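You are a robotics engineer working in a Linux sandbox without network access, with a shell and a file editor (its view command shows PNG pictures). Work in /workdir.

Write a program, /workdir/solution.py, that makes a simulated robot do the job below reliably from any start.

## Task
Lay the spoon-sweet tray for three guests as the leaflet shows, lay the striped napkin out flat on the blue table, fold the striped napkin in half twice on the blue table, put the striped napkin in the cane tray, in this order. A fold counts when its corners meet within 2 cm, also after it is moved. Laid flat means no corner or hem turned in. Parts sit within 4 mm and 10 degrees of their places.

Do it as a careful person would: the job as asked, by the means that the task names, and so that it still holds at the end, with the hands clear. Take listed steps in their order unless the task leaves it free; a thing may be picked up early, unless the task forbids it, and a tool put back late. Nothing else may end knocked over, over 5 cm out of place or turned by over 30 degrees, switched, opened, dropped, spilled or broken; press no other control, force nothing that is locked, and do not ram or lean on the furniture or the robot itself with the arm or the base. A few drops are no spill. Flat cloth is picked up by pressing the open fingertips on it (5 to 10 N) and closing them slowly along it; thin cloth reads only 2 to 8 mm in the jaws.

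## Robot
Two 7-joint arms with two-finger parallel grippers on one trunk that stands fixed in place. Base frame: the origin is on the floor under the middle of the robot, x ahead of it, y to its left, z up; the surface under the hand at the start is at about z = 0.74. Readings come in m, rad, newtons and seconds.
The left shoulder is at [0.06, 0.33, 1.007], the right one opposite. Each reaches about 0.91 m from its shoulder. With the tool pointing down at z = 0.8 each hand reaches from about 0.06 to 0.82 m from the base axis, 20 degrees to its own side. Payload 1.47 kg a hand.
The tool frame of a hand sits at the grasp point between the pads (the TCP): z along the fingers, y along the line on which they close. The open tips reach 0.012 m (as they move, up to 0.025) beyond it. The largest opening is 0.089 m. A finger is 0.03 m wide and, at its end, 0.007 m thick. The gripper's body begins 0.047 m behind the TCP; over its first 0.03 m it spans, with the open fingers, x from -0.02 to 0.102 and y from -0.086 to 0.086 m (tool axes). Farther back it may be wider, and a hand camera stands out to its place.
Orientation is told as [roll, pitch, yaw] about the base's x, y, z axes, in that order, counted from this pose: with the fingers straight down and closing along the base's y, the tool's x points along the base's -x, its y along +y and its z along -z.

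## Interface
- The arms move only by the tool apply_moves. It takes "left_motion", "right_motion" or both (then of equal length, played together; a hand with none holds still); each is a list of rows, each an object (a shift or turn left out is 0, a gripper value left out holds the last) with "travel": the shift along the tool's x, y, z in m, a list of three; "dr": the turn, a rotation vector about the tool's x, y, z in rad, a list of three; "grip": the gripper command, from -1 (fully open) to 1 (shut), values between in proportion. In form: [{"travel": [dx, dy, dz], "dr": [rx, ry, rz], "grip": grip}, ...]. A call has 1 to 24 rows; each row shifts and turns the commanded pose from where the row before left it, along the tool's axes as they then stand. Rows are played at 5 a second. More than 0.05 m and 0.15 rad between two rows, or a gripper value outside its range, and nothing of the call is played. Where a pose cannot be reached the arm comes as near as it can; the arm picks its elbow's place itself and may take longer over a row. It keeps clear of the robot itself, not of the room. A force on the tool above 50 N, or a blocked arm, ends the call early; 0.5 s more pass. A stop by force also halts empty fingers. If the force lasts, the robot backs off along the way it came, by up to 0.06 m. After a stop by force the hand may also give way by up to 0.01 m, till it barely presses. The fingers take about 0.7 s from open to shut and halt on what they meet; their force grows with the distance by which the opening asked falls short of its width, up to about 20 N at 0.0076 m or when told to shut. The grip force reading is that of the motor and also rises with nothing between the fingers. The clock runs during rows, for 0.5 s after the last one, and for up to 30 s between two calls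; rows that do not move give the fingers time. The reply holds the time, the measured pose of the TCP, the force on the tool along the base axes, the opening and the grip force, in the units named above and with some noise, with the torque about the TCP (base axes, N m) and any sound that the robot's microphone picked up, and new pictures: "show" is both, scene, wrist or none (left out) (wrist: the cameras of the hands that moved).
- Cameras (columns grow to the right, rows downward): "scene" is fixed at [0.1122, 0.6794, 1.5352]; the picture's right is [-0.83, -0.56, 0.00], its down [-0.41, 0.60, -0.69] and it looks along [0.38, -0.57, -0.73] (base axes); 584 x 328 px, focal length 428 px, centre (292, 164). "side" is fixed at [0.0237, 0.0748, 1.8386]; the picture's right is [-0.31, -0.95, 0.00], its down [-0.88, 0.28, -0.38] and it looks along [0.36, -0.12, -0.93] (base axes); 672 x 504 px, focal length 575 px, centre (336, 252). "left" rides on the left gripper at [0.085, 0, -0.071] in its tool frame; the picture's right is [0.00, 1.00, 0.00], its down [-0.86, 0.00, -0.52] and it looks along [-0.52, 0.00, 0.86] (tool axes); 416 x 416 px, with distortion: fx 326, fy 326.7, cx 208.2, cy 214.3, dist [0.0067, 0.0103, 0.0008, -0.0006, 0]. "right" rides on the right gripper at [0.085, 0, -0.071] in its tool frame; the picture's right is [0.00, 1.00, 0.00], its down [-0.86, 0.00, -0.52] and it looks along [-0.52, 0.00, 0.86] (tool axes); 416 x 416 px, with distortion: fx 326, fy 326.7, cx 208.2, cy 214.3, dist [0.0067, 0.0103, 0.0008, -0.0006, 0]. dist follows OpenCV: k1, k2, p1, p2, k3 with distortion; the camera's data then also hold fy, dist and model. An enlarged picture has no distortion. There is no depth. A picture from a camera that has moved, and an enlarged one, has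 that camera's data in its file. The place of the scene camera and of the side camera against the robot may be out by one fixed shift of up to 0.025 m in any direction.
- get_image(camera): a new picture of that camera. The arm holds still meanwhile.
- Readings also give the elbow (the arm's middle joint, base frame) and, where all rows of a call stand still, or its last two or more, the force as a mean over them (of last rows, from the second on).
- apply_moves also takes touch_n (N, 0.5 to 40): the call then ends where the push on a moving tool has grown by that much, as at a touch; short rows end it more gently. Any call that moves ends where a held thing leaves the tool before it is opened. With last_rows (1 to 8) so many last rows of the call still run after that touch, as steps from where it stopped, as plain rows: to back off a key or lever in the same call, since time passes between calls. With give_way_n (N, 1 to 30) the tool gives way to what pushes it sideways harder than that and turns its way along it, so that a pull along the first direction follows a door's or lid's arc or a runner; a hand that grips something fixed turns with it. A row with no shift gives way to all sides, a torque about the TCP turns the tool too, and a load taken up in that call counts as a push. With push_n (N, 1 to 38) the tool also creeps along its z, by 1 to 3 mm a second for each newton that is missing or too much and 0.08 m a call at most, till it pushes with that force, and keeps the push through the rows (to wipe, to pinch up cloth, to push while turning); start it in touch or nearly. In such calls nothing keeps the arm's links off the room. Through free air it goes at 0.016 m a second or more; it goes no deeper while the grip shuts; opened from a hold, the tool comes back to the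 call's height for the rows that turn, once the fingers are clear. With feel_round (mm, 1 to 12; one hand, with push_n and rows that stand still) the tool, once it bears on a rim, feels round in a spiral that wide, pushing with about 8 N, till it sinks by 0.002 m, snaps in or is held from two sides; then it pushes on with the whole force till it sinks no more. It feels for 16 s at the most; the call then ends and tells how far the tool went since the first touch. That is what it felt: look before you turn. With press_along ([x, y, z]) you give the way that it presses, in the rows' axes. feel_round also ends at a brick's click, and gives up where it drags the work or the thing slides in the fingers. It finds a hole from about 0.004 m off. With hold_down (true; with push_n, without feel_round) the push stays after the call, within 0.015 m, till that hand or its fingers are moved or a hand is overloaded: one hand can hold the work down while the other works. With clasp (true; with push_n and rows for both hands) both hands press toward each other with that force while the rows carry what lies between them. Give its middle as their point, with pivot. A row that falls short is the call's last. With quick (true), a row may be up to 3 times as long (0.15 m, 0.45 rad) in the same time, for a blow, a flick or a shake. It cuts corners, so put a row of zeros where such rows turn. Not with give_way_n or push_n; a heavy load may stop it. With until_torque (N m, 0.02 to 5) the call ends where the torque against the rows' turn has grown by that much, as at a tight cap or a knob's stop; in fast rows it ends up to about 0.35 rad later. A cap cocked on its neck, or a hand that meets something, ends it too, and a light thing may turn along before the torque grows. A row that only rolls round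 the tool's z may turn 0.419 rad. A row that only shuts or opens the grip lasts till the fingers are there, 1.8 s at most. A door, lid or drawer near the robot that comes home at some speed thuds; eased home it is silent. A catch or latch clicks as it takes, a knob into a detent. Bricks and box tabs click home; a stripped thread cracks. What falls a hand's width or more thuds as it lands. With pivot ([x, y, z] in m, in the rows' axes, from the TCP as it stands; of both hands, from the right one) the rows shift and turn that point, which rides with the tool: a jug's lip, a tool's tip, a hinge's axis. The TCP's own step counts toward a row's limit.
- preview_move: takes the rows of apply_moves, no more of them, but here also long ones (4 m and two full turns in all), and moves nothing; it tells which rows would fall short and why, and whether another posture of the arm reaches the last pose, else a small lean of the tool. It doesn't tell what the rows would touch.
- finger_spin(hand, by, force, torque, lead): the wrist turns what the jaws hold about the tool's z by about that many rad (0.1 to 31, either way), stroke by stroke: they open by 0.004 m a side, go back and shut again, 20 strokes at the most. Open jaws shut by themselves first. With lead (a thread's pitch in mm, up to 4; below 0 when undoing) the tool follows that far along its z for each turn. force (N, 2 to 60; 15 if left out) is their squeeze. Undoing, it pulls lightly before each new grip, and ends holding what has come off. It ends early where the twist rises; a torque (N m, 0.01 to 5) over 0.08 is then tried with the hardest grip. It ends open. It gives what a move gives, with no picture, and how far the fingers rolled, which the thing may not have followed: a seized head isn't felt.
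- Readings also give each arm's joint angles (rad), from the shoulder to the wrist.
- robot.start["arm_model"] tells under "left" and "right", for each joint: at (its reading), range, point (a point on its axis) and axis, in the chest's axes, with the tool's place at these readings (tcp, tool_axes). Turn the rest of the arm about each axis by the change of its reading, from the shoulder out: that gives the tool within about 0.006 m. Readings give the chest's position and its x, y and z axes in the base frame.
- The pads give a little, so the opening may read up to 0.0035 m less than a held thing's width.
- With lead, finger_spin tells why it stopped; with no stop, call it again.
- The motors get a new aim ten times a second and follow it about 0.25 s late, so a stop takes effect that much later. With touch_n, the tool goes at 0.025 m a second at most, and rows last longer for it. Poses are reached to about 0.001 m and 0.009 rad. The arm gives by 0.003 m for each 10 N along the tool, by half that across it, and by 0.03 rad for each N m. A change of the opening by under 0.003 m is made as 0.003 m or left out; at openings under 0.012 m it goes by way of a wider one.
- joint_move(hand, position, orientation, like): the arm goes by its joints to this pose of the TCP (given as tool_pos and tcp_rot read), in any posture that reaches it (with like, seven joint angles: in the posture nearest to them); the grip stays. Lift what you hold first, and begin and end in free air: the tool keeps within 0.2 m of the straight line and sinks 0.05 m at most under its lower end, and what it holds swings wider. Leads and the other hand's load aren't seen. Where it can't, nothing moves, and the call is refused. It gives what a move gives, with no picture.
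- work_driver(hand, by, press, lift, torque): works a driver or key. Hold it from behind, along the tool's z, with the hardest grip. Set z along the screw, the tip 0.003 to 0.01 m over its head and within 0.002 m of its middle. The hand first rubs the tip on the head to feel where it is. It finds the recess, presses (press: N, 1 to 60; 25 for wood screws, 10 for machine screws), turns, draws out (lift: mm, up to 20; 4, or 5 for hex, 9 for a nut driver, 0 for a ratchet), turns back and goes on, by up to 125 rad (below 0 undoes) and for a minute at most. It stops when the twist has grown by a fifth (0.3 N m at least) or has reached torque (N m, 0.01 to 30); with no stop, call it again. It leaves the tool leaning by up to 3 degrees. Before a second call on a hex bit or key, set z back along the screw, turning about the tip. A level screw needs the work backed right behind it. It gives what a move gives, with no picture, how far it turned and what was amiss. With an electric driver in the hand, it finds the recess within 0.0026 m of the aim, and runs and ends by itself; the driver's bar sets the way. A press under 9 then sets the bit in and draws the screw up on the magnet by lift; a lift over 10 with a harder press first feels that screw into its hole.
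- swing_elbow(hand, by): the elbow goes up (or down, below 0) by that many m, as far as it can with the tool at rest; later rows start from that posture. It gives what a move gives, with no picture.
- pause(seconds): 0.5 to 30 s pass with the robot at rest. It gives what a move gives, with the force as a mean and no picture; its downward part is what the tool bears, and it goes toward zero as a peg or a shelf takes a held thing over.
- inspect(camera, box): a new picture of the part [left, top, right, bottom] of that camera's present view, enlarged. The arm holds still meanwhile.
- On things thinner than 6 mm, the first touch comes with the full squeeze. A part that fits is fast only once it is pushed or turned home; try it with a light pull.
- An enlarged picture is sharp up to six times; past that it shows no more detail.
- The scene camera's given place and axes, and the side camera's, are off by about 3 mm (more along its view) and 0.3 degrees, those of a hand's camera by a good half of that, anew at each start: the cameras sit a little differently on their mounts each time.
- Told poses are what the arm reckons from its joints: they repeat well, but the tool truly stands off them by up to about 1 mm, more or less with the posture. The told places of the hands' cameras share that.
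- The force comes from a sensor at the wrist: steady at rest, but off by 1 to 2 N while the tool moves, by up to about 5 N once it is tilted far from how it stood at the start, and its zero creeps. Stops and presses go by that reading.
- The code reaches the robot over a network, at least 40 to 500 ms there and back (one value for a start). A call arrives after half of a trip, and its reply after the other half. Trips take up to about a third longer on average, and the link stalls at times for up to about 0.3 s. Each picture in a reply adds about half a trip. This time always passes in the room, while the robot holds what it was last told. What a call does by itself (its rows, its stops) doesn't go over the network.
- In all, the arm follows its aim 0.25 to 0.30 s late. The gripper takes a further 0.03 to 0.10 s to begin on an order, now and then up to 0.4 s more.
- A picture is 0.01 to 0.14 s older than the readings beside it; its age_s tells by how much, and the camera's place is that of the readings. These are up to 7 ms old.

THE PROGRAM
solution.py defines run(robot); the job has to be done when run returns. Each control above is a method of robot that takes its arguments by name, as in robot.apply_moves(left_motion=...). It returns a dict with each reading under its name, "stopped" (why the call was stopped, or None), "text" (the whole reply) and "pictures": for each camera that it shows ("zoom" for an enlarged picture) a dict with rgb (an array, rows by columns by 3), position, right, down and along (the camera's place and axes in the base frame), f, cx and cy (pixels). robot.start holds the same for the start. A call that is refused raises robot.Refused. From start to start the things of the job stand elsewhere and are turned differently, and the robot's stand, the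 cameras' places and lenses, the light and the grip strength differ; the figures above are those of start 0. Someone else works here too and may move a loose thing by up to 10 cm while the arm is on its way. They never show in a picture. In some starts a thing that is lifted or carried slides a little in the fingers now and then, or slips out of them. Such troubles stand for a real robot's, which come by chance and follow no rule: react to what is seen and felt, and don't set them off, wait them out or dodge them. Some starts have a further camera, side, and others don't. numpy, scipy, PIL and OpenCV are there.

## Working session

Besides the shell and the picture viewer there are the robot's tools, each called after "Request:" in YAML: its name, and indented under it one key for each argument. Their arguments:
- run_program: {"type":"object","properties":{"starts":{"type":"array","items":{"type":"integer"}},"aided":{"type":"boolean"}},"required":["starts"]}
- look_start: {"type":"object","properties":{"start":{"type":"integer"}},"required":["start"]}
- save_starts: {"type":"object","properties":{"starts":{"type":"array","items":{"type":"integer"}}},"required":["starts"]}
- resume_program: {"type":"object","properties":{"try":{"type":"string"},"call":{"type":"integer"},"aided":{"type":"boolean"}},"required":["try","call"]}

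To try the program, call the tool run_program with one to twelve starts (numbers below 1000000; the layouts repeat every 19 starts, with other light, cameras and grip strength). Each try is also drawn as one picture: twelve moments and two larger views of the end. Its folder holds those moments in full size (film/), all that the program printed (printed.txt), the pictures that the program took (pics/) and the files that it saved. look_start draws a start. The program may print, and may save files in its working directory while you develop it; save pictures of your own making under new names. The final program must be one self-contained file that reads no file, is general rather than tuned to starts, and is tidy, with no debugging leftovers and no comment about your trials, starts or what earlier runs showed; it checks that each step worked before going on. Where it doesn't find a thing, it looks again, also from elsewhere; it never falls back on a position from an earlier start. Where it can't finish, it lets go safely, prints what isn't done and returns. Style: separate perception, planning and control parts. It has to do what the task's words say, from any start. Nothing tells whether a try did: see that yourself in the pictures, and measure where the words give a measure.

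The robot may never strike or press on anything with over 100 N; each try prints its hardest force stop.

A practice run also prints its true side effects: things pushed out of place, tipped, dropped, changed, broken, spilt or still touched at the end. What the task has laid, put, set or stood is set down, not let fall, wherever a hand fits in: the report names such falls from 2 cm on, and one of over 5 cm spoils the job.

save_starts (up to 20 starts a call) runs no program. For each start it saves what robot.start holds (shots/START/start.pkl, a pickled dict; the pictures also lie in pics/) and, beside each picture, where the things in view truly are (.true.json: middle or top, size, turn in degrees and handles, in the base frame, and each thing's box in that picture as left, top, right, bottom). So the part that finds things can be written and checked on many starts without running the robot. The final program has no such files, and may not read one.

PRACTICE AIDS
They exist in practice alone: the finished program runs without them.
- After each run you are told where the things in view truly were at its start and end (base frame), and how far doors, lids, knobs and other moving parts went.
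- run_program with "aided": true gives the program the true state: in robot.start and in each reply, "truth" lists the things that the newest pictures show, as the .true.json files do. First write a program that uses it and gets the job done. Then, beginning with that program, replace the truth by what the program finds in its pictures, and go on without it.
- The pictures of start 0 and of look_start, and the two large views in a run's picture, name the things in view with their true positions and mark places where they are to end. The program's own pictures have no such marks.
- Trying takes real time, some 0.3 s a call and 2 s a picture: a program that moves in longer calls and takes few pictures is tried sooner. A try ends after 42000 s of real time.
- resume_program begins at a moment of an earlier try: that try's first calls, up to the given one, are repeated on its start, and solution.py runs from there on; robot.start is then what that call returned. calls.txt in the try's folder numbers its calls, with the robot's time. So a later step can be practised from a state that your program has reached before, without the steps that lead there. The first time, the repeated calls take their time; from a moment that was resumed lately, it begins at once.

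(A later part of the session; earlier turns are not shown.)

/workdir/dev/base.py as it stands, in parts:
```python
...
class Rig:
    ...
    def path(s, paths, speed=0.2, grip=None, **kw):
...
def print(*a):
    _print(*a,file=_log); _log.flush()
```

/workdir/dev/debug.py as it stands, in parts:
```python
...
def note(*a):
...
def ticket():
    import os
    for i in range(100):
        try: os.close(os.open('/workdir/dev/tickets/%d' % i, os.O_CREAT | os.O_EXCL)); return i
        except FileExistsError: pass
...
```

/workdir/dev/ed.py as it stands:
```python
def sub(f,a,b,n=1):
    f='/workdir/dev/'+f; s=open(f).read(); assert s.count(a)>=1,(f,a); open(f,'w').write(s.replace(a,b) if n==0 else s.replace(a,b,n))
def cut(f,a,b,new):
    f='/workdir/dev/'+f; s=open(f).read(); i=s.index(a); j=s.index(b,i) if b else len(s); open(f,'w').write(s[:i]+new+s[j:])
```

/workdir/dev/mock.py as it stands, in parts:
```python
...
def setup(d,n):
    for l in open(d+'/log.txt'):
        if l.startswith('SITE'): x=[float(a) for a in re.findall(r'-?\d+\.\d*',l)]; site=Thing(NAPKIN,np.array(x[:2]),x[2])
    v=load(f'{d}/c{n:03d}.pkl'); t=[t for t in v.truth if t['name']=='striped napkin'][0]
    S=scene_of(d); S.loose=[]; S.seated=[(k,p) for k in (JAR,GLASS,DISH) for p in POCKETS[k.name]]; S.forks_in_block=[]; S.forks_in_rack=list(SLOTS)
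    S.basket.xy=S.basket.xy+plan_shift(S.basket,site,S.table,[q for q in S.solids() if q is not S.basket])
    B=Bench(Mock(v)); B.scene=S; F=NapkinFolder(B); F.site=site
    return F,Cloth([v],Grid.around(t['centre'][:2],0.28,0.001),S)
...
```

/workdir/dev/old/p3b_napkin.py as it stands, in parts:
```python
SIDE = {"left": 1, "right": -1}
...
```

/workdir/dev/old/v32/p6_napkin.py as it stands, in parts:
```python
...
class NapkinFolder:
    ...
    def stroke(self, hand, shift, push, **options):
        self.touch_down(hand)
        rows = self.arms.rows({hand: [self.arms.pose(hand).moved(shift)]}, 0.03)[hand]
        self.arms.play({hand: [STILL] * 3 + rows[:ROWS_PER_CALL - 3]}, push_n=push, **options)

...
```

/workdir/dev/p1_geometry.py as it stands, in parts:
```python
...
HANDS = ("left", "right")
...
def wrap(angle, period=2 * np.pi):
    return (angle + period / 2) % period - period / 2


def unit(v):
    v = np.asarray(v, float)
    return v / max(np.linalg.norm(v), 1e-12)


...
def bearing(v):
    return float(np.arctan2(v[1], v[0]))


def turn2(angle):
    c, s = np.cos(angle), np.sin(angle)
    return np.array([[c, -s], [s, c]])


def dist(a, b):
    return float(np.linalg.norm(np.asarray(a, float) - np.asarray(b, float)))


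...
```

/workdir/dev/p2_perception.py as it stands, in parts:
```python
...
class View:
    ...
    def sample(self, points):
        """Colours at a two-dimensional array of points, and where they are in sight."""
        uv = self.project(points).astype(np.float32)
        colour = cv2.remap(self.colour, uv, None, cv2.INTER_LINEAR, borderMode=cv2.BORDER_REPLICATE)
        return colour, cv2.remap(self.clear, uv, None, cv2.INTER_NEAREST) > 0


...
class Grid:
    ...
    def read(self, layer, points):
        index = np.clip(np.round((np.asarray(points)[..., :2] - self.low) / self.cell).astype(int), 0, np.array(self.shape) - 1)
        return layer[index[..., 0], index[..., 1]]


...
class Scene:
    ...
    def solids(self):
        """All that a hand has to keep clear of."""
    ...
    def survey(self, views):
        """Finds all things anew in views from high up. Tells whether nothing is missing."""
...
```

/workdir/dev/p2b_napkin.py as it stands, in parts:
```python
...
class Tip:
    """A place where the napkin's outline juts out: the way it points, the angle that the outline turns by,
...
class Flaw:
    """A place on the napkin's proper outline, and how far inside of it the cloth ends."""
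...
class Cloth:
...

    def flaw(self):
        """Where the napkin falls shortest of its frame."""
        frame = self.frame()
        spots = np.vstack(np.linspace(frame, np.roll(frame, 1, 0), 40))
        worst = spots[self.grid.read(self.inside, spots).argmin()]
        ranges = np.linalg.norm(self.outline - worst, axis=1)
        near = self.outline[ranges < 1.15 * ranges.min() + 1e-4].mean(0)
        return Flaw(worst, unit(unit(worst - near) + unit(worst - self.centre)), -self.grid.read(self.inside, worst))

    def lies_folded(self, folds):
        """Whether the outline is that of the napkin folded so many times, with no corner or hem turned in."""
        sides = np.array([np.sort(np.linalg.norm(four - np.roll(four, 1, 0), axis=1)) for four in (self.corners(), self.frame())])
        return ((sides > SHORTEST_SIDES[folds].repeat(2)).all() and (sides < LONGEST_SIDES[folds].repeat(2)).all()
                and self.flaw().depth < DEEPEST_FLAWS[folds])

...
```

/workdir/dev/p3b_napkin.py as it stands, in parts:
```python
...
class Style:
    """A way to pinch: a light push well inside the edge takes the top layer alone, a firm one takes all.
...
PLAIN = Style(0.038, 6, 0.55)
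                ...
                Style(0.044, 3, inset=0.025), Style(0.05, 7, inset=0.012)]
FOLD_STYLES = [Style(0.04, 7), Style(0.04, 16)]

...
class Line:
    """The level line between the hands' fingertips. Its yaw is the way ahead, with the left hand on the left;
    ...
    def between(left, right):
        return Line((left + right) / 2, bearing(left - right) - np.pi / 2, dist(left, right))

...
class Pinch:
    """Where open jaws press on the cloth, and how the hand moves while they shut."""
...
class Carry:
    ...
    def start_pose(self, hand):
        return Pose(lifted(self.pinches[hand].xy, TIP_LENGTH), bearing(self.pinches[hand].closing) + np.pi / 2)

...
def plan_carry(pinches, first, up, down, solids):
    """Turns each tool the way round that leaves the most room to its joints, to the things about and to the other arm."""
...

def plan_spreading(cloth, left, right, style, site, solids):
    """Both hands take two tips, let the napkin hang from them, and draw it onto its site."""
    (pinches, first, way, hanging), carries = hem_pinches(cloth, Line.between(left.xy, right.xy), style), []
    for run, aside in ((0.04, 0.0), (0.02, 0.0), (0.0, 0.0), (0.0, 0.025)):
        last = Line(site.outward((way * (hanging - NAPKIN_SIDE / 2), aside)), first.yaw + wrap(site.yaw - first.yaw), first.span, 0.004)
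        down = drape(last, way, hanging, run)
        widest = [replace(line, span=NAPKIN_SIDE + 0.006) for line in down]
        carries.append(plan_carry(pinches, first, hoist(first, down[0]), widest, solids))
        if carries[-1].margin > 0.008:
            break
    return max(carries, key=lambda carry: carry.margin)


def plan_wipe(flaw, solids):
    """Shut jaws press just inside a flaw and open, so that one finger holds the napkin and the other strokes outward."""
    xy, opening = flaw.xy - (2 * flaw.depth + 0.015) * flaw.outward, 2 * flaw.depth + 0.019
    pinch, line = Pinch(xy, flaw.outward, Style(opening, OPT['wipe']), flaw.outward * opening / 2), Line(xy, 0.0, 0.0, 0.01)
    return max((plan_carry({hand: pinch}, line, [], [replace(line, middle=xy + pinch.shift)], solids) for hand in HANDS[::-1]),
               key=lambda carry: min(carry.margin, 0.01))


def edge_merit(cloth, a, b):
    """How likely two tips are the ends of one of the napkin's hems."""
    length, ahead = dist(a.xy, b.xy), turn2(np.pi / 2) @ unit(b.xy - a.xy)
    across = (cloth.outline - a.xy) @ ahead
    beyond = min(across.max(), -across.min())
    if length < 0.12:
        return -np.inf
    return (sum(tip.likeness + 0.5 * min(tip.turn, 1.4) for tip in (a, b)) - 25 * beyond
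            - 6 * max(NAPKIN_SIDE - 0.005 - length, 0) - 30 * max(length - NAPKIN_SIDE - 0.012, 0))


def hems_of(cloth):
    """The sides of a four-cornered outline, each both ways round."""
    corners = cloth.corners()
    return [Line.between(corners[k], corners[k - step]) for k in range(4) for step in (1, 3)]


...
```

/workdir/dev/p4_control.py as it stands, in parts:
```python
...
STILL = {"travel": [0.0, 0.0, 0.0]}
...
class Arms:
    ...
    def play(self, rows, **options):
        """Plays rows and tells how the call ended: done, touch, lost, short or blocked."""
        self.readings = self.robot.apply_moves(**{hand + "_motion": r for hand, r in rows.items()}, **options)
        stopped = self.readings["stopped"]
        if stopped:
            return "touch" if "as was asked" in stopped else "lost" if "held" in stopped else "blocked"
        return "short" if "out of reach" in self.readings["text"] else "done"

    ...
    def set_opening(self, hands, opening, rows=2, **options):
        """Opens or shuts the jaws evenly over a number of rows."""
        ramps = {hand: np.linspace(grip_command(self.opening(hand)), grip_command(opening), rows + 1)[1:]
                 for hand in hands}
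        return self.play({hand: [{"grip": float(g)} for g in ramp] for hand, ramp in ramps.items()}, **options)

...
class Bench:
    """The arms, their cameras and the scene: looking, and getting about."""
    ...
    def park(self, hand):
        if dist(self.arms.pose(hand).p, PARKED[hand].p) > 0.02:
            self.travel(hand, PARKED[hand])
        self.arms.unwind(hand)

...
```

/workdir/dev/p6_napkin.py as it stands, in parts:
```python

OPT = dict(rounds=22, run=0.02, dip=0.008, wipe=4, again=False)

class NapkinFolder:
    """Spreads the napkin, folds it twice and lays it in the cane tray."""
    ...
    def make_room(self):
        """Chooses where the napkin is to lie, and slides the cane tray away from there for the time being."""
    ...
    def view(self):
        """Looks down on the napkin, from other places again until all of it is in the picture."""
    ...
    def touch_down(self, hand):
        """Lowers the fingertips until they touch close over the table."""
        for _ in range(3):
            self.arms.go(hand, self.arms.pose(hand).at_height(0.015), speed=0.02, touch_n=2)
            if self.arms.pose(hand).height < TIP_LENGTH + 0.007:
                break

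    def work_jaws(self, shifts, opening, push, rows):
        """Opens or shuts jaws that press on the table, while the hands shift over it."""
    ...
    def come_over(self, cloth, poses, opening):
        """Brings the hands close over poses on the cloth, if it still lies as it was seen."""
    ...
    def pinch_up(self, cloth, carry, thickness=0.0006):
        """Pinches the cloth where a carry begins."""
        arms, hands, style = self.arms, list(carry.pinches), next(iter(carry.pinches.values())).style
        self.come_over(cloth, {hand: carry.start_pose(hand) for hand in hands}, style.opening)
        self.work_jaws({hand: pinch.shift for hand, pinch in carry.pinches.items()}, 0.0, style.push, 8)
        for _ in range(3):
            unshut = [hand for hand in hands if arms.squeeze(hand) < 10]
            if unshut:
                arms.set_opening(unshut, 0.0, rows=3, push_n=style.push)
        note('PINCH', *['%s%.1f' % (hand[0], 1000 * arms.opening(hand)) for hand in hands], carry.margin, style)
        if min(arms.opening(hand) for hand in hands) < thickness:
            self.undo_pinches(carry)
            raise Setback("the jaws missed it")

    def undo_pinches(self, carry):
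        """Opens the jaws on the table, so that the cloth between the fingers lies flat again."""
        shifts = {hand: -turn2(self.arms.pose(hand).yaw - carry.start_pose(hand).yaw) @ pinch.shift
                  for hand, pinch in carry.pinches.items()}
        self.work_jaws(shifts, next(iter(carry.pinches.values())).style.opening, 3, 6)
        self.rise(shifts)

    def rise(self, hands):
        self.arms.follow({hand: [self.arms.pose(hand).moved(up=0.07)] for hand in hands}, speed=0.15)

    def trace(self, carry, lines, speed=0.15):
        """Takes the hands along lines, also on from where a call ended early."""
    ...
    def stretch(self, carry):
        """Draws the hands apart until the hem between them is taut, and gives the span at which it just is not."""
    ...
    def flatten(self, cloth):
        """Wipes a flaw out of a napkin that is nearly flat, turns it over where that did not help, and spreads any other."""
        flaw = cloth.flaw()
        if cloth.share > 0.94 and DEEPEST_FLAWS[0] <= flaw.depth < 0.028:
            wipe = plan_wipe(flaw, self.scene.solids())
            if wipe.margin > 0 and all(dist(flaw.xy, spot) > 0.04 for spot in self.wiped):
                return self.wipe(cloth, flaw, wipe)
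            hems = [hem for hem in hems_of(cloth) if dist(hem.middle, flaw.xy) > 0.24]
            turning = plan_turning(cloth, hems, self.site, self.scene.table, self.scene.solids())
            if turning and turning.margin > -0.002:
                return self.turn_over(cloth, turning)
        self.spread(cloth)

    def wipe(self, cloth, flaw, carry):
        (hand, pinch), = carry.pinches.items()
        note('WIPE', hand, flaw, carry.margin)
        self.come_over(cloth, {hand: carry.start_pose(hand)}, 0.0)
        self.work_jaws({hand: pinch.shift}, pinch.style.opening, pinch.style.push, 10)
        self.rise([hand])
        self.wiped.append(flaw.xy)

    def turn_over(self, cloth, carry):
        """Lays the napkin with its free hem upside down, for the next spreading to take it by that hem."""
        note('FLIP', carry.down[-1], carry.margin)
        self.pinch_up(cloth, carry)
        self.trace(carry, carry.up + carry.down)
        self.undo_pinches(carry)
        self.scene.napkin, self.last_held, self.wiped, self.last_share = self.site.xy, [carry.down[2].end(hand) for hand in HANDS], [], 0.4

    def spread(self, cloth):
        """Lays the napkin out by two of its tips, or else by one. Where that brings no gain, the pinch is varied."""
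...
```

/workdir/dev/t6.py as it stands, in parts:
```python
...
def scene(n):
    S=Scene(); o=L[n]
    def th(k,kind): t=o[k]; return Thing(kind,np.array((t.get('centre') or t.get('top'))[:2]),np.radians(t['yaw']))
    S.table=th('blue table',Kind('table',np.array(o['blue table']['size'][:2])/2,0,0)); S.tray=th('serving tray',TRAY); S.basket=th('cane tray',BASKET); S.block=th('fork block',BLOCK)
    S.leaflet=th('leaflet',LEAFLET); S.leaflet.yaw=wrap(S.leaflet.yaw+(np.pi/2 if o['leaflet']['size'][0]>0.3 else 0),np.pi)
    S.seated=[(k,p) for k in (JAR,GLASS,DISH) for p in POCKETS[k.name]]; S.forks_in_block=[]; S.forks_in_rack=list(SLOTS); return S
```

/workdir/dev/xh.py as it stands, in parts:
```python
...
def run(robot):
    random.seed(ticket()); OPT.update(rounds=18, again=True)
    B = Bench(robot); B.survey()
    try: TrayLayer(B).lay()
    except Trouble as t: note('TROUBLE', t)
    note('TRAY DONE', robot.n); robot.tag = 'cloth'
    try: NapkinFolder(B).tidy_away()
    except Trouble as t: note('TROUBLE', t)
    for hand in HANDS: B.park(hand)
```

```bash
cd /workdir; export OMP_NUM_THREADS=1; python3 dev/t29.py '034*'; cat dev/lib.py; cat dev/t5.py | head -30
```

```text
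import glob,pickle,sys,os
_src=''.join(open(f).read() for f in sorted(glob.glob('/workdir/dev/p[0-9]*.py'),key=lambda f:f.replace('_','0')))
def note(*a): print(*a)
exec(compile(_src,'src','exec'))
np.set_printoptions(precision=4,suppress=True,linewidth=200)
def load(f,mount=np.zeros(6)):
    p=pickle.load(open(f,'rb')); h=p['camera']
    class R: start=p['readings']
    A=Arms(R); v=View(p,h,A.pose(h),A.opening(h),mount); v.file=f; v.truth=p['truth']; return v
def views(d,mount=np.zeros(6)): return [load(f,mount) for f in sorted(glob.glob(f'/workdir/runs/{d}/c*.pkl'))]
def known(V,name):
    o={}
    for v in V:
        for t in v.truth or []:
            if t['name']==name and 'centre' in t: o[tuple(t['centre'])]=t
    return list(o.values())
def montage(T,cols,out='/workdir/v/a.png'):
    T=list(T)
    while len(T)%cols: T.append(T[0]*0)
    cv2.imwrite(out,np.vstack([np.hstack(T[i:i+cols]) for i in range(0,len(T),cols)])[...,::-1])
def plane(v,o,a,b,ha,hb,res,step=0.01,grid=0.3):
    S,T=np.meshgrid(np.arange(-ha,ha,res),np.arange(hb,-hb,-res))
    uv=v.project(np.array(o)+S[...,None]*np.array(a)+T[...,None]*np.array(b)).astype(np.float32)
    im=cv2.remap(v.picture['rgb'],uv,None,cv2.INTER_CUBIC); ov=im.copy()
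    for k in range(-40,41):
        u=int(round((k*step+ha)/res)); w=int(round((hb-k*step)/res)); col=(255,0,0) if k==0 else (255,255,0) if k%5==0 else (255,255,255)
        cv2.line(ov,(u,0),(u,5000),col,1); cv2.line(ov,(0,w),(5000,w),col,1)
    return cv2.addWeighted(im,1-grid,ov,grid,0)
def overlay(v,things,scale=1.0,label=''):
    im=v.picture['rgb'].copy(); im[v.clear==0]=(im[v.clear==0]*0.6+(0,0,60)).astype(np.uint8); im=cv2.resize(im,None,fx=scale,fy=scale,interpolation=cv2.INTER_CUBIC if scale>=1 else cv2.INTER_AREA)
    for t in things:
        (pts,nrm,h,rays),n=sight_edges(v,t,0.002); r=misfit(v,(pts,nrm,h,rays),t)
        for e in t.kind.edges:
            P=t.outward(e.points); N=e.normals@turn2(t.yaw).T; H=t.lift+e.height
            for u in v.project(lifted(P,H)): cv2.circle(im,tuple(((u+0.5)*scale).astype(int).tolist()),1,(255,0,0),-1)
        for u,a in zip(v.project(lifted(t.outward(pts),h+t.lift)),r): cv2.circle(im,tuple(((u+0.5)*scale).astype(int).tolist()),1,(0,255,0) if abs(a)<1.5 else (255,255,0),-1)
    cv2.putText(im,v.file.split('/')[-1][:-4]+' '+label,(4,14),0,0.45,(255,255,0),1)
    return im
def refreshes(d,pat='*'):
    out=[]
    for f in sorted(glob.glob(f'/workdir/runs/{d}/f[0-9]*_{pat}.pk')):
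        r=pickle.load(open(f,'rb')); v=load(f'/workdir/runs/{d}/c{r["n"]:03d}.pkl'); v.eye,v.axes=r['eye'],r['axes']
        m=copy.copy(v); m.clear=np.unpackbits(r['clear'])[:416*416].reshape(416,416); r['v'],r['m']=v,m; r['chain']=v.picture['chain']; out.append(r)
    return out
KINDS={k.name:k for k in (TRAY,JAR,GLASS,DISH,BLOCK,BASKET)}
# offline: Cloth on SNAP pictures: t5.py cols size run:names
import sys,re,time; sys.path.insert(0,'/workdir/dev')
from lib import *
def scene_of(d):
    f=d+'/scene.pk'; S=Scene()
    if os.path.exists(f): S.__dict__.update(pickle.load(open(f,'rb')))
    else:
        S.survey([load(p) for p in sorted(glob.glob(d+'/c*.pkl'))[:10]]); pickle.dump(S.__dict__,open(f,'wb'))
    return S
def draw(v,c,truth,label,size,marks=()):
    g=Grid.around(c.centre if c.found else c.grid.xy.mean((0,1)),0.19,0.19*2/size)
    o=cv2.remap(v.picture['rgb'],v.project(lifted(g.xy,0.001)).astype(np.float32),None,cv2.INTER_LINEAR)[size-1::-1,size-1::-1].copy()
    def px(p): q=size-1-(np.array(p[:2])-g.low)/g.cell; return (int(round(q[1])),int(round(q[0])))
    if c.found:
        for t in c.tips(): cv2.line(o,px(t.xy),px(t.xy+0.012*t.outward),(255,255,255),1); cv2.putText(o,'%.1f %.2f'%(t.turn,t.likeness),px(t.xy+0.02*t.outward+[0,0.03]),0,0.36,(255,255,255),1)
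        label+=' s%.2f%s'%(c.share,'' if c.whole else ' CUT')
    if truth:
        for i,p in enumerate(truth['own_corners']): cv2.circle(o,px(p),3,(255,255,0),1); cv2.putText(o,'%d'%i,px(np.add(p[:2],[-0.012,0])),0,0.36,(255,255,0),1)
        label+=' T%.2f'%truth['lies_open']
    for P in marks: cv2.polylines(o,[np.array([px(p) for p in P])],False,(0,255,0),1)
    cv2.putText(o,label,(3,13),0,0.4,(255,255,255),1)
    return o
if __name__=='__main__':
    cols,size=int(sys.argv[1]),int(sys.argv[2]); T=[]
    for a in sys.argv[3:]:
        pat,names=a.split(':')
        for d in sorted(glob.glob(f'/workdir/runs/{pat}'),key=lambda s:int(s.split('start')[-1])):
            S=scene_of(d); S.basket=None if 0 else S.basket
            for nm,n in [l.split()[1:3] for l in open(d+'/log.txt') if l.startswith('SNAP') and re.fullmatch(names,l.split()[1])]:
                v=load(f'{d}/c{int(n):03d}.pkl'); t=[t for t in v.truth if t['name']=='striped napkin'][0]
```

View /workdir/v/a.png

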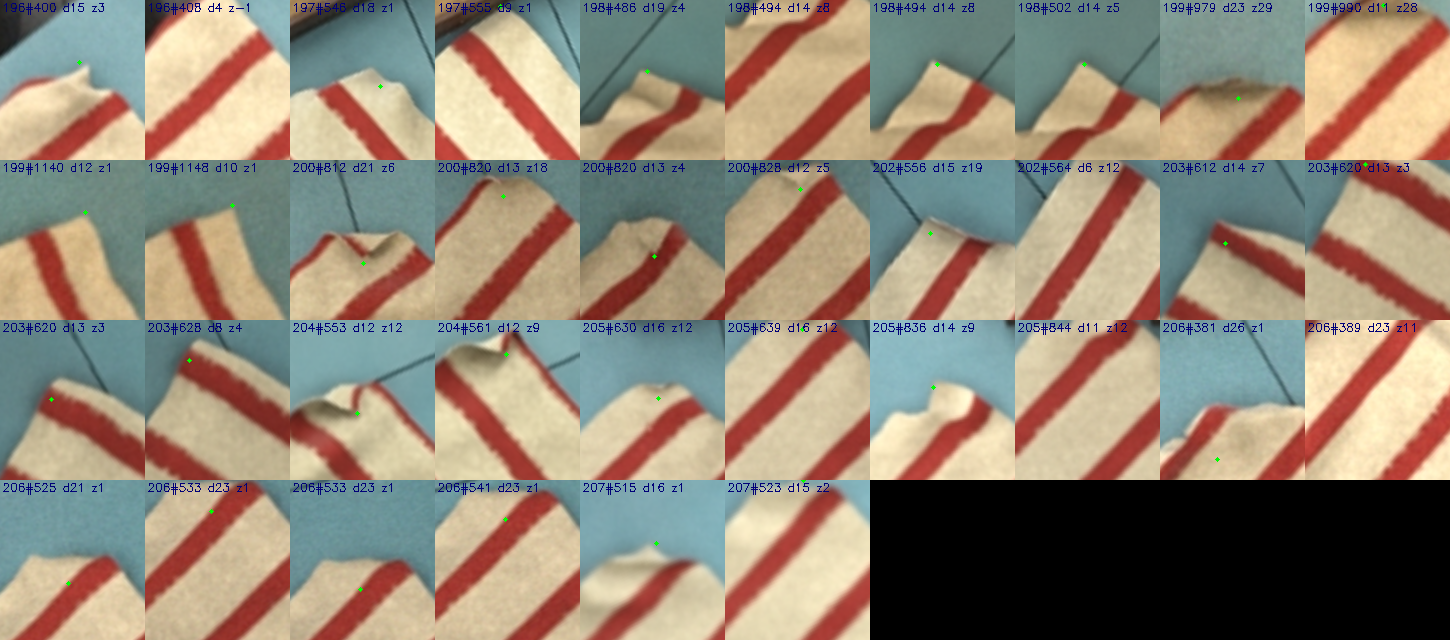

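```bash
cd /workdir; cat dev/ed.py dev/build.py dev/mock.py; cp -r dev/p*.py dev/old/ 2>/dev/null; mkdir -p dev/old/v34; mv dev/old/p*.py dev/old/v34/; ls dev/old; cat dev/p3_planning.py | sed -n 1,75p
```

```text
def sub(f,a,b,n=1):
    f='/workdir/dev/'+f; s=open(f).read(); assert s.count(a)>=1,(f,a); open(f,'w').write(s.replace(a,b) if n==0 else s.replace(a,b,n))
def cut(f,a,b,new):
    f='/workdir/dev/'+f; s=open(f).read(); i=s.index(a); j=s.index(b,i) if b else len(s); open(f,'w').write(s[:i]+new+s[j:])
import sys,glob,re
args=sys.argv[1:]
src=''.join(open(f).read() for f in sorted(glob.glob('/workdir/dev/p[0-9]*.py'),key=lambda f:f.replace('_','0')))
if 'final' in args:
    src=re.sub(r'(?m)^\s*note\(.*\)\n','',src)
else:
    for a in args: src+='\n'+open(a).read()
    src+=open('/workdir/dev/debug.py').read()
open('/workdir/solution.py','w').write(src)
compile(src,'solution.py','exec')
# kinematic stand-in, only to catch exceptions
import sys; sys.path.insert(0,'/workdir/dev')
from t5 import *
import lib
class Mock:
    class Refused(Exception): pass
    def __init__(s,v):
        s.start=dict(v.picture['readings']); s.r=dict(s.start); s.v=v; s.n=0; s.floor=0.026; s.held=0.002; s.calls=[]
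    def put(s,h,p,R):
        s.r[h+'_tool_pos']=list(p); s.r[h+'_tcp_rot']=list(Rotation.from_matrix(R@TOOL_DOWN).as_euler('xyz'))
        P=Pose.from_axes(p,R,0); j=list(s.r[h+'_joint angles']); j[6]=(arm_posture(h,P)[2]-np.pi)*SIDE[h]; j[2]=0; s.r[h+'_joint angles']=j
    def apply_moves(s,touch_n=None,**kw):
        s.n+=1; s.r=dict(s.r,stopped=None,text=''); L=set()
        for h in HANDS:
            rows=kw.get(h+'_motion')
            if rows is None: continue
            assert 1<=len(rows)<=24; L.add(len(rows))
            p=np.array(s.r[h+'_tool_pos']); R=Rotation.from_euler('xyz',s.r[h+'_tcp_rot']).as_matrix()@TOOL_DOWN
            for r in rows:
                t=np.array(r.get('travel',[0,0,0])); d=np.array(r.get('dr',[0,0,0.])); assert np.linalg.norm(t)<=0.05 and np.linalg.norm(d)<=0.15 and abs(r.get('grip',0))<=1 and len(t)==3,r
                p=p+R@t; R=R@rotation(d)
                if 'grip' in r: s.r[h+'_width']=max((1-r['grip'])/2*MAX_OPENING,s.held); s.r[h+'_grip_force']=20*(r['grip']>0.95)
                if touch_n and p[2]-TABLE_Z<s.floor: p[2]=TABLE_Z+s.floor; s.r['stopped']='as was asked'; break
            s.put(h,p,R); s.calls.append((h,Pose.from_axes(p,R,0),reach_margin(h,Pose.from_axes(p,R,0))))
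        assert len(L)==1
        return s.r
    def get_image(s,camera): return {'pictures':{camera:s.v.picture}}
    def pause(s,**k): return s.r
    swing_elbow=joint_move=pause
def setup(d,n):
    for l in open(d+'/log.txt'):
        if l.startswith('SITE'): x=[float(a) for a in re.findall(r'-?\d+\.\d*',l)]; site=Thing(NAPKIN,np.array(x[:2]),x[2])
    v=load(f'{d}/c{n:03d}.pkl'); t=[t for t in v.truth if t['name']=='striped napkin'][0]
    S=scene_of(d); S.loose=[]; S.seated=[(k,p) for k in (JAR,GLASS,DISH) for p in POCKETS[k.name]]; S.forks_in_block=[]; S.forks_in_rack=list(SLOTS)
    S.basket.xy=S.basket.xy+plan_shift(S.basket,site,S.table,[q for q in S.solids() if q is not S.basket])
    B=Bench(Mock(v)); B.scene=S; F=NapkinFolder(B); F.site=site
    return F,Cloth([v],Grid.around(t['centre'][:2],0.28,0.001),S)
if __name__=='__main__':
    d='/workdir/runs/031_start160'
    F,c=setup(d,486); F.flatten(c)
    F,c=setup(d,347); F.flatten(c); F.flatten(c)
    for i in range(5): F.flatten(c)
    F,c=setup(d,401); F.fold(c,0)
    F,c=setup(d,416); F.arms.robot.held=0.003; F.fold(c,1); print(F.arms.robot.n)
    F.find_basket=lambda: F.bench.look('right'); F.arms.robot.held=0.01; F.scene.refresh=lambda *a,**k: True
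    try: F.stow(setup(d,431)[1])
    except Setback as e: print(e)
    F.fetch(Thing(NAPKIN,F.scene.basket.xy))
v32
v33
v34


# ======================================================================================
# Planning
# ======================================================================================

PARKED = {"left": Pose([0.25, 0.62, 1.10], 4.1), "right": Pose([0.25, -0.62, 1.10], 2.2)}
SURVEY_SPOTS = {"left": [(0.38, 0.32), (0.38, 0.08), (0.62, 0.08), (0.84, 0.14), (0.62, 0.32), (0.62, 0.55), (0.38, 0.55)],
                "right": [(0.38, -0.45), (0.62, -0.45), (0.62, -0.18), (0.38, -0.18)]}
TILTS = (0.0, -0.2, 0.2, -0.4, 0.4, -0.55)
TILT_COST = 5.0


@dataclass
class Grip:
    """How a kind is held: its width, the room left on each side before and after, and how high the fingertips are."""
    width: float
    room_before: float
    room_after: float
    tips_at: float

    def opening(self, room):
        return self.width + 2 * room

    def holds(self, opening):
        return abs(opening - self.width + 0.0015) < 0.004


GRIPS = {"jar": Grip(0.049, 0.008, 0.004, 0.032), "glass": Grip(0.0475, 0.008, 0.004, 0.047),
         "dish": Grip(0.058, 0.007, 0.003, 0.018), "fork": Grip(0.0105, 0.01, 0.007, 0.072)}


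def hand_points(opening):
    """Points on the outside of fingers, gripper, camera and wrist, in the tool's frame."""
    tip = tip_length(opening)
    points = [(x, side * min(opening / 2 + out, 0.086), tip - back) for side in (-1, 1) for x in (-0.015, 0, 0.015)
              for out, back in ((0, 0), (0.007, 0), (0.013, 0.01), (0.013, 0.025), (0.014, 0.04),
                                (0.022, 0.052), (0.034, 0.064), (0.048, 0.078))]
    points += [(x, y, -0.047) for x in (-0.022, 0, 0.022) for y in np.linspace(-0.05, 0.05, 5)]
    points += [(x, y, z) for x, z in ((-0.046, -0.07), (0.068, -0.06), (0.09, -0.052), (0.103, -0.075))
               for y in (-0.018, 0, 0.018)]
    points += [(*(0.055 * heading(angle)), z) for angle in np.arange(8) * np.pi / 4 for z in (-0.11, -0.17, -0.24)]
    return np.array(points)


def clearance(poses, body, solids):
    """For each pose, the least distance from points that ride with the tool to the solids."""
    points = np.array([pose.p + body @ pose.R.T for pose in poses])
    least = np.full(len(poses), 1.0)
    for solid in solids:
        if solid.gap(np.array([pose.xy for pose in poses])).min() > 0.2:
            continue
        gap, over = solid.gap(points), points[..., 2] - TABLE_Z - solid.lift - solid.kind.height
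        apart = np.hypot(np.maximum(gap, 0), np.maximum(over, 0)) + np.minimum(np.maximum(gap, over), 0)
        least = np.minimum(least, apart.min(1))
    return least


def apart_from(solids, thing):
    """The solids without the thing itself, what it stands on, and the forks in its row."""
    return [solid for solid in solids if solid.gap(thing.xy) > (0.05 if solid.kind is thing.kind is FORK else 0)]


def room_alone(hand, pose):
    """The margin of a pose that one hand takes while the other is parked."""
    margin = reach_margin(hand, pose)
    return min(margin, arms_apart({**PARKED, hand: pose})) if margin > 0 and SIDE[hand] * pose.p[1] < 0 else margin


def grasp_pose(thing, yaw, tilt):
    grip = GRIPS[thing.kind.name]
    rise = (tip_length(grip.width) if abs(tilt) < 0.3 or grip.tips_at < 0.02 else 0.018) * np.cos(tilt)
    rise += 0.015 * abs(np.sin(tilt)) * (grip.tips_at < 0.02)
    return Pose(lifted(thing.xy, thing.lift + grip.tips_at + rise), yaw, heading(yaw) * tilt)
```

```bash
cd /workdir; python3 - <<'E'
import sys; sys.path.insert(0,'dev')
from ed import *
sub('p3b_napkin.py','FOLD_STYLES = [Style(0.04, 7), Style(0.04, 16)]','FOLD_STYLES = [Style(0.037, 7), Style(0.04, 12)]')
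cut('p3b_napkin.py','def plan_wipe(','def edge_merit(','''def plan_wipe(cloth, flaw, solids):
    """One hand holds the napkin down while the other strokes outward over a flaw."""
    start, end = (flaw.xy + out * flaw.outward for out in (-2 * flaw.depth - OPT['lead'], 0.014))
    carries = []
    for back, aside, turn, (stroking, holding) in itertools.product(
            (0.2, 0.24, 0.17, 0.3), (0.0, -0.04, 0.04), (0.0, np.pi / 2), (HANDS, HANDS[::-1])):
        held = flaw.xy - turn2(bearing(flaw.outward)) @ (back, aside)
        if cloth.grid.read(cloth.inside, held) > 0.018 and SIDE[stroking] * (start - held)[1] > -0.1:
            pinches = {stroking: Pinch(start, flaw.outward, Style(0.0, OPT['wipe']), end - start),
                       holding: Pinch(held, turn2(turn) @ flaw.outward, Style(0.0, 14))}
            first, last = (Line.between(*(xy if hand == stroking else held for hand in HANDS)) for xy in (start, end))
            carries.append(plan_carry(pinches, first, [], [replace(last, yaw=first.yaw + wrap(last.yaw - first.yaw))], solids))
            if carries[-1].margin > 0.008:
                break
    return max(carries, key=lambda carry: carry.margin, default=None)


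''')
cut('p6_napkin.py','    def wipe(','    def turn_over(','''    def wipe(self, cloth, flaw, carry):
        (stroking, stroke), (holding, hold) = carry.pinches.items()
        note('WIPE', stroking, flaw, carry.margin)
        self.come_over(cloth, {hand: carry.start_pose(hand) for hand in HANDS}, 0.0)
        self.touch_down(holding)
        self.arms.play({holding: [STILL] * 5}, push_n=hold.style.push, hold_down=True)
        self.work_jaws({stroking: stroke.shift}, 0.0, stroke.style.push, int(np.linalg.norm(stroke.shift) / OPT['step']))
        self.rise(HANDS)
        self.wiped.append(flaw.xy)

''')
sub('p6_napkin.py',"wipe=4, again","wipe=4, lead=0.025, step=0.008, again")
sub('p6_napkin.py',"plan_wipe(flaw, self","plan_wipe(cloth, flaw, self")
sub('p6_napkin.py',"if wipe.margin > 0 and","if wipe and wipe.margin > 0 and")
sub('p6_napkin.py',"arms.set_opening(unshut, 0.0, rows=3, push_n=style.push)","arms.set_opening(unshut, 0.0, rows=1, push_n=style.push)")
cut('p2b_napkin.py','    def flaw(self):','    def lies_folded(','''    def flaws(self):
        """The places where the napkin falls short of its frame, the worst first."""
        frame, flaws = self.frame(), []
        spots = np.vstack(np.linspace(frame, np.roll(frame, 1, 0), 40))
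        while len(spots):
            worst = spots[self.grid.read(self.inside, spots).argmin()]
            ranges = np.linalg.norm(self.outline - worst, axis=1)
            near = self.outline[ranges < 1.15 * ranges.min() + 1e-4].mean(0)
            flaws.append(Flaw(worst, unit(unit(worst - near) + unit(worst - self.centre)), -self.grid.read(self.inside, worst)))
            spots = spots[np.linalg.norm(spots - worst, axis=1) > 0.07]
        return flaws

    def flaw(self):
        return self.flaws()[0]

''')
# flipped spreading
sub('p3b_napkin.py','''def plan_spreading(cloth, left, right, style, site, solids):''','''def plan_spreading(cloth, left, right, style, site, solids, face=1):''')
sub('p3b_napkin.py','''    for run, aside in ((0.04, 0.0), (0.02, 0.0), (0.0, 0.0), (0.0, 0.025)):
''','''    way *= face
    for run, aside in ((0.04, 0.0), (0.02, 0.0), (0.0, 0.0), (0.0, 0.025)):
''')
E
cat > dev/xw.py <<'E'

import random
def _lay(self, cloth, face):
    best = None
    for hem in random.sample(hems_of(cloth), 8):
        if abs(wrap(hem.yaw - self.site.yaw)) < 2.1:
            tip = lambda h: Tip(replace(hem, span=hem.span).end(h), None, 0, 0)
            c = plan_spreading(cloth, tip('left'), tip('right'), PLAIN, self.site, self.scene.solids(), face)
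            if best is None or min(c.margin, 0.005) > min(best.margin, 0.005): best = c
    carry = best
    if carry is None or carry.margin < -0.002: return self.spread(cloth)
    note('FLIP' if face < 0 else 'RELAY', carry.down[-1], carry.margin)
    self.pinch_up(cloth, carry)
    self.trace(carry, carry.up, 0.18)
    span = self.stretch(carry)
    self.trace(carry, [replace(line, span=span) for line in carry.down])
    for p in carry.pinches.values(): p.shift = face * p.shift
    self.undo_pinches(carry)
    self.scene.napkin = self.site.xy; self.wiped = []; self.last_share = None or 0.5
    self.last_held = [carry.down[-1].end(hand) for hand in HANDS]
def run(robot):
    random.seed(ticket())
    B = Bench(robot); B.survey(); note('TRAY DONE', robot.n); robot.tag = 'cloth'
    F = NapkinFolder(B)
    try:
        F.make_room()
        while _time.time() - _T0 < 50 * 60:
            cloth = F.view()
            try:
                sides = np.linalg.norm(cloth.frame() - np.roll(cloth.frame(), 1, 0), axis=1) if cloth.share > 0.85 else np.zeros(4)
                if cloth.share > 0.85 and sides.min() > 0.235 and sides.max() < 0.3 and cloth.flaw().depth < 0.05:
                    for flaw in cloth.flaws():
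                        if flaw.depth > 0.0065 and sum(dist(flaw.xy, s) < 0.05 for s in F.wiped) < 2:
                            OPT.update(wipe=random.choice((2, 4, 7)), step=random.choice((0.006, 0.012)), lead=0.03)
                            w = plan_wipe(cloth, flaw, B.scene.solids())
                            if w and w.margin > 0:
                                note('OPT', 'wipe=%d' % OPT['wipe'], 'step=%g' % OPT['step']); F.wipe(cloth, flaw, w); break
                            note('NOWIPE', flaw, w and w.margin)
                    else:
                        _lay(F, cloth, random.choice((1, -1, -1)))
                else:
                    F.spread(cloth)
            except Setback as s: note('SETBACK', s)
    except Trouble as t: note('TROUBLE', t)
    for hand in HANDS: B.park(hand)
E
cat > /tmp/m.py <<'E'
import sys,time; sys.path.insert(0,'/workdir/dev')
from mock import *
exec(open('/workdir/dev/xw.py').read().split('def run')[0])
for d,n in (('034_start196',400),('034_start198',486),('034_start199',979),('034_start206',525),('034_start207',515),('034_start200',820)):
    F,c=setup('/workdir/runs/'+d,n)
    for fl in c.flaws()[:4]:
        t=time.time(); w=plan_wipe(c,fl,F.scene.solids()); print(d,fl.xy,round(fl.depth*1000),w and (list(w.pinches),round(w.margin,4)),round(time.time()-t,2))
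    F.wipe(None,c.flaw(),plan_wipe(c,c.flaw(),F.scene.solids())); F.doubted=c; _lay(F,c,-1)
E
OMP_NUM_THREADS=1 python3 /tmp/m.py 2>&1 | cut -c1-200
```

```text
034_start196 [ 0.3536 -0.0478] 14 (['left', 'right'], np.float64(0.0098)) 0.01
034_start196 [ 0.6204 -0.3241] 4 (['right', 'left'], np.float64(0.0207)) 0.01
034_start196 [ 0.6225 -0.0437] 4 (['left', 'right'], np.float64(0.0122)) 0.01
034_start196 [ 0.344  -0.3229] 3 (['right', 'left'], np.float64(0.0163)) 0.01
WIPE left Flaw(xy=array([ 0.3536, -0.0478], dtype=float32), outward=array([-0.7915,  0.6112]), depth=np.float64(0.013892443989449804)) 0.00976725031778405
FLIP Line(middle=array([ 0.576, -0.184]), yaw=-2.220446049250313e-16, span=0.276, height=0.004, tilt=0.0) 0.015749968160334544
PINCH l2.0 r2.0 0.015749968160334544 Style(opening=0.038, push=6, cover=0.55, inset=0.0, turn=0.0)
SPAN 0.23973005652191387 0.276 -0.05
034_start198 [ 0.6304 -0.2402] 18 (['right', 'left'], np.float64(0.0102)) 0.01
034_start198 [ 0.373  -0.2399] 12 (['right', 'left'], np.float64(0.0176)) 0.01
034_start198 [0.3535 0.0341] 7 (['left', 'right'], np.float64(0.0257)) 0.01
034_start198 [0.6258 0.0225] 5 (['left', 'right'], np.float64(0.0187)) 0.01
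WIPE right Flaw(xy=array([ 0.6304, -0.2402], dtype=float32), outward=array([ 0.6574, -0.7536]), depth=np.float64(0.018439088914585774)) 0.010241645988972616
FLIP Line(middle=array([ 0.396, -0.1  ]), yaw=0.0, span=0.276, height=0.004, tilt=0.0) 0.02160956843943851
PINCH l2.0 r2.0 0.02160956843943851 Style(opening=0.038, push=6, cover=0.55, inset=0.0, turn=0.0)
SPAN 0.232 0.276 0.2499999999999999
034_start199 [ 0.2589 -0.2174] 22 (['left', 'right'], np.float64(0.0091)) 0.23
034_start199 [ 0.472  -0.0845] 5 (['left', 'right'], np.float64(0.022)) 0.01
034_start199 [ 0.5296 -0.1921] 3 (['left', 'right'], np.float64(0.0089)) 0.01
034_start199 [ 0.3518 -0.1595] 2 (['left', 'right'], np.float64(0.0216)) 0.01
WIPE left Flaw(xy=array([ 0.2589, -0.2174], dtype=float32), outward=array([-0.9554,  0.2952]), depth=np.float64(0.021587033144922902)) 0.009052031677289078
FLIP Line(middle=array([ 0.5064, -0.2239]), yaw=0.5499999999999998, span=0.276, height=0.004, tilt=0.0) 0.02043154319850124
PINCH l2.0 r2.0 0.02043154319850124 Style(opening=0.038, push=6, cover=0.55, inset=0.0, turn=0.0)
SPAN 0.2325650446649282 0.276 0.5046653453693518
034_start206 [ 0.6618 -0.2512] 22 (['right', 'left'], np.float64(0.017)) 0.11
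034_start206 [ 0.5786 -0.0951] 3 (['left', 'right'], np.float64(0.0226)) 0.01
034_start206 [ 0.3662 -0.2466] 3 (['right', 'left'], np.float64(0.008)) 0.01
034_start206 [ 0.3724 -0.0873] 2 (['left', 'right'], np.float64(0.0297)) 0.01
WIPE right Flaw(xy=array([ 0.6618, -0.2512], dtype=float32), outward=array([ 0.9463, -0.3234]), depth=np.float64(0.021587033144922902)) 0.016998065624377164
FLIP Line(middle=array([ 0.5664, -0.1325]), yaw=0.34999999999999987, span=0.276, height=0.004, tilt=0.0) 0.011460395386673945
PINCH l2.0 r2.0 0.011460395386673945 Style(opening=0.038, push=6, cover=0.55, inset=0.0, turn=0.0)
SPAN 0.23545806420677112 0.276 -0.45700750152686564
034_start207 [ 0.2713 -0.2228] 16 (['left', 'right'], np.float64(0.008)) 0.22
034_start207 [ 0.4989 -0.069 ] 10 (['left', 'right'], np.float64(0.022)) 0.01
034_start207 [ 0.6155 -0.3058] 5 (['right', 'left'], np.float64(0.0253)) 0.1
034_start207 [ 0.5002 -0.3905] 2 (['right', 'left'], np.float64(0.0289)) 0.01
WIPE left Flaw(xy=array([ 0.2713, -0.2228], dtype=float32), outward=array([-0.9729,  0.2313]), depth=np.float64(0.01649242250247064)) 0.008021777328855399
FLIP Line(middle=array([ 0.3633, -0.2921]), yaw=0.5, span=0.276, height=0.004, tilt=0.0) 0.024365993526535696
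PINCH l2.0 r2.0 0.024365993526535696 Style(opening=0.038, push=6, cover=0.55, inset=0.0, turn=0.0)
SPAN 0.24465894629054544 0.27599999999999997 0.09994853348674215
034_start200 [ 0.4015 -0.3805] 13 (['right', 'left'], np.float64(0.0198)) 0.01
034_start200 [ 0.4931 -0.0074] 12 (['left', 'right'], np.float64(0.0075)) 0.17
034_start200 [ 0.2577 -0.1502] 5 (['left', 'right'], np.float64(0.0193)) 0.03
034_start200 [ 0.6347 -0.2451] 1 (['right', 'left'], np.float64(0.0185)) 0.01
WIPE right Flaw(xy=array([ 0.4015, -0.3805], dtype=float32), outward=array([-0.2327, -0.9726]), depth=np.float64(0.013152946437965905)) 0.01980250230286055
FLIP Line(middle=array([ 0.5287, -0.1959]), yaw=0.5, span=0.276, height=0.004, tilt=0.0) 0.016302370702522617
PINCH l2.0 r2.0 0.016302370702522617 Style(opening=0.038, push=6, cover=0.55, inset=0.0, turn=0.0)
SPAN 0.24826800035445562 0.276 -0.47454355750790167
```

```bash
cd /workdir; python3 - <<'E'
import sys; sys.path.insert(0,'dev')
from ed import *
s=open('dev/p6_napkin.py').read()
if "min(int(np.linalg.norm(stroke.shift)" not in s:
    sub('p6_napkin.py',"int(np.linalg.norm(stroke.shift) / OPT['step']))","min(int(np.linalg.norm(stroke.shift) / OPT['step']), 20))")
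E
grep -n "def wipe" -A10 dev/p6_napkin.py; rm -f dev/tickets/*; python3 dev/build.py dev/xw.py; tail -5 solution.py
```

```text
190:    def wipe(self, cloth, flaw, carry):
191-        (stroking, stroke), (holding, hold) = carry.pinches.items()
192-        note('WIPE', stroking, flaw, carry.margin)
193-        self.come_over(cloth, {hand: carry.start_pose(hand) for hand in HANDS}, 0.0)
194-        self.touch_down(holding)
195-        self.arms.play({holding: [STILL] * 5}, push_n=hold.style.push, hold_down=True)
196-        self.work_jaws({stroking: stroke.shift}, 0.0, stroke.style.push, min(int(np.linalg.norm(stroke.shift) / OPT['step']), 20))
197-        self.rise(HANDS)
198-        self.wiped.append(flaw.xy)
199-
200-    def turn_over(self, cloth, carry):
    for i in range(100):
        try: os.close(os.open('/workdir/dev/tickets/%d' % i, os.O_CREAT | os.O_EXCL)); return i
        except FileExistsError: pass
def save(name, *things):
    _pk.dump(things, open(name, 'wb'))
```

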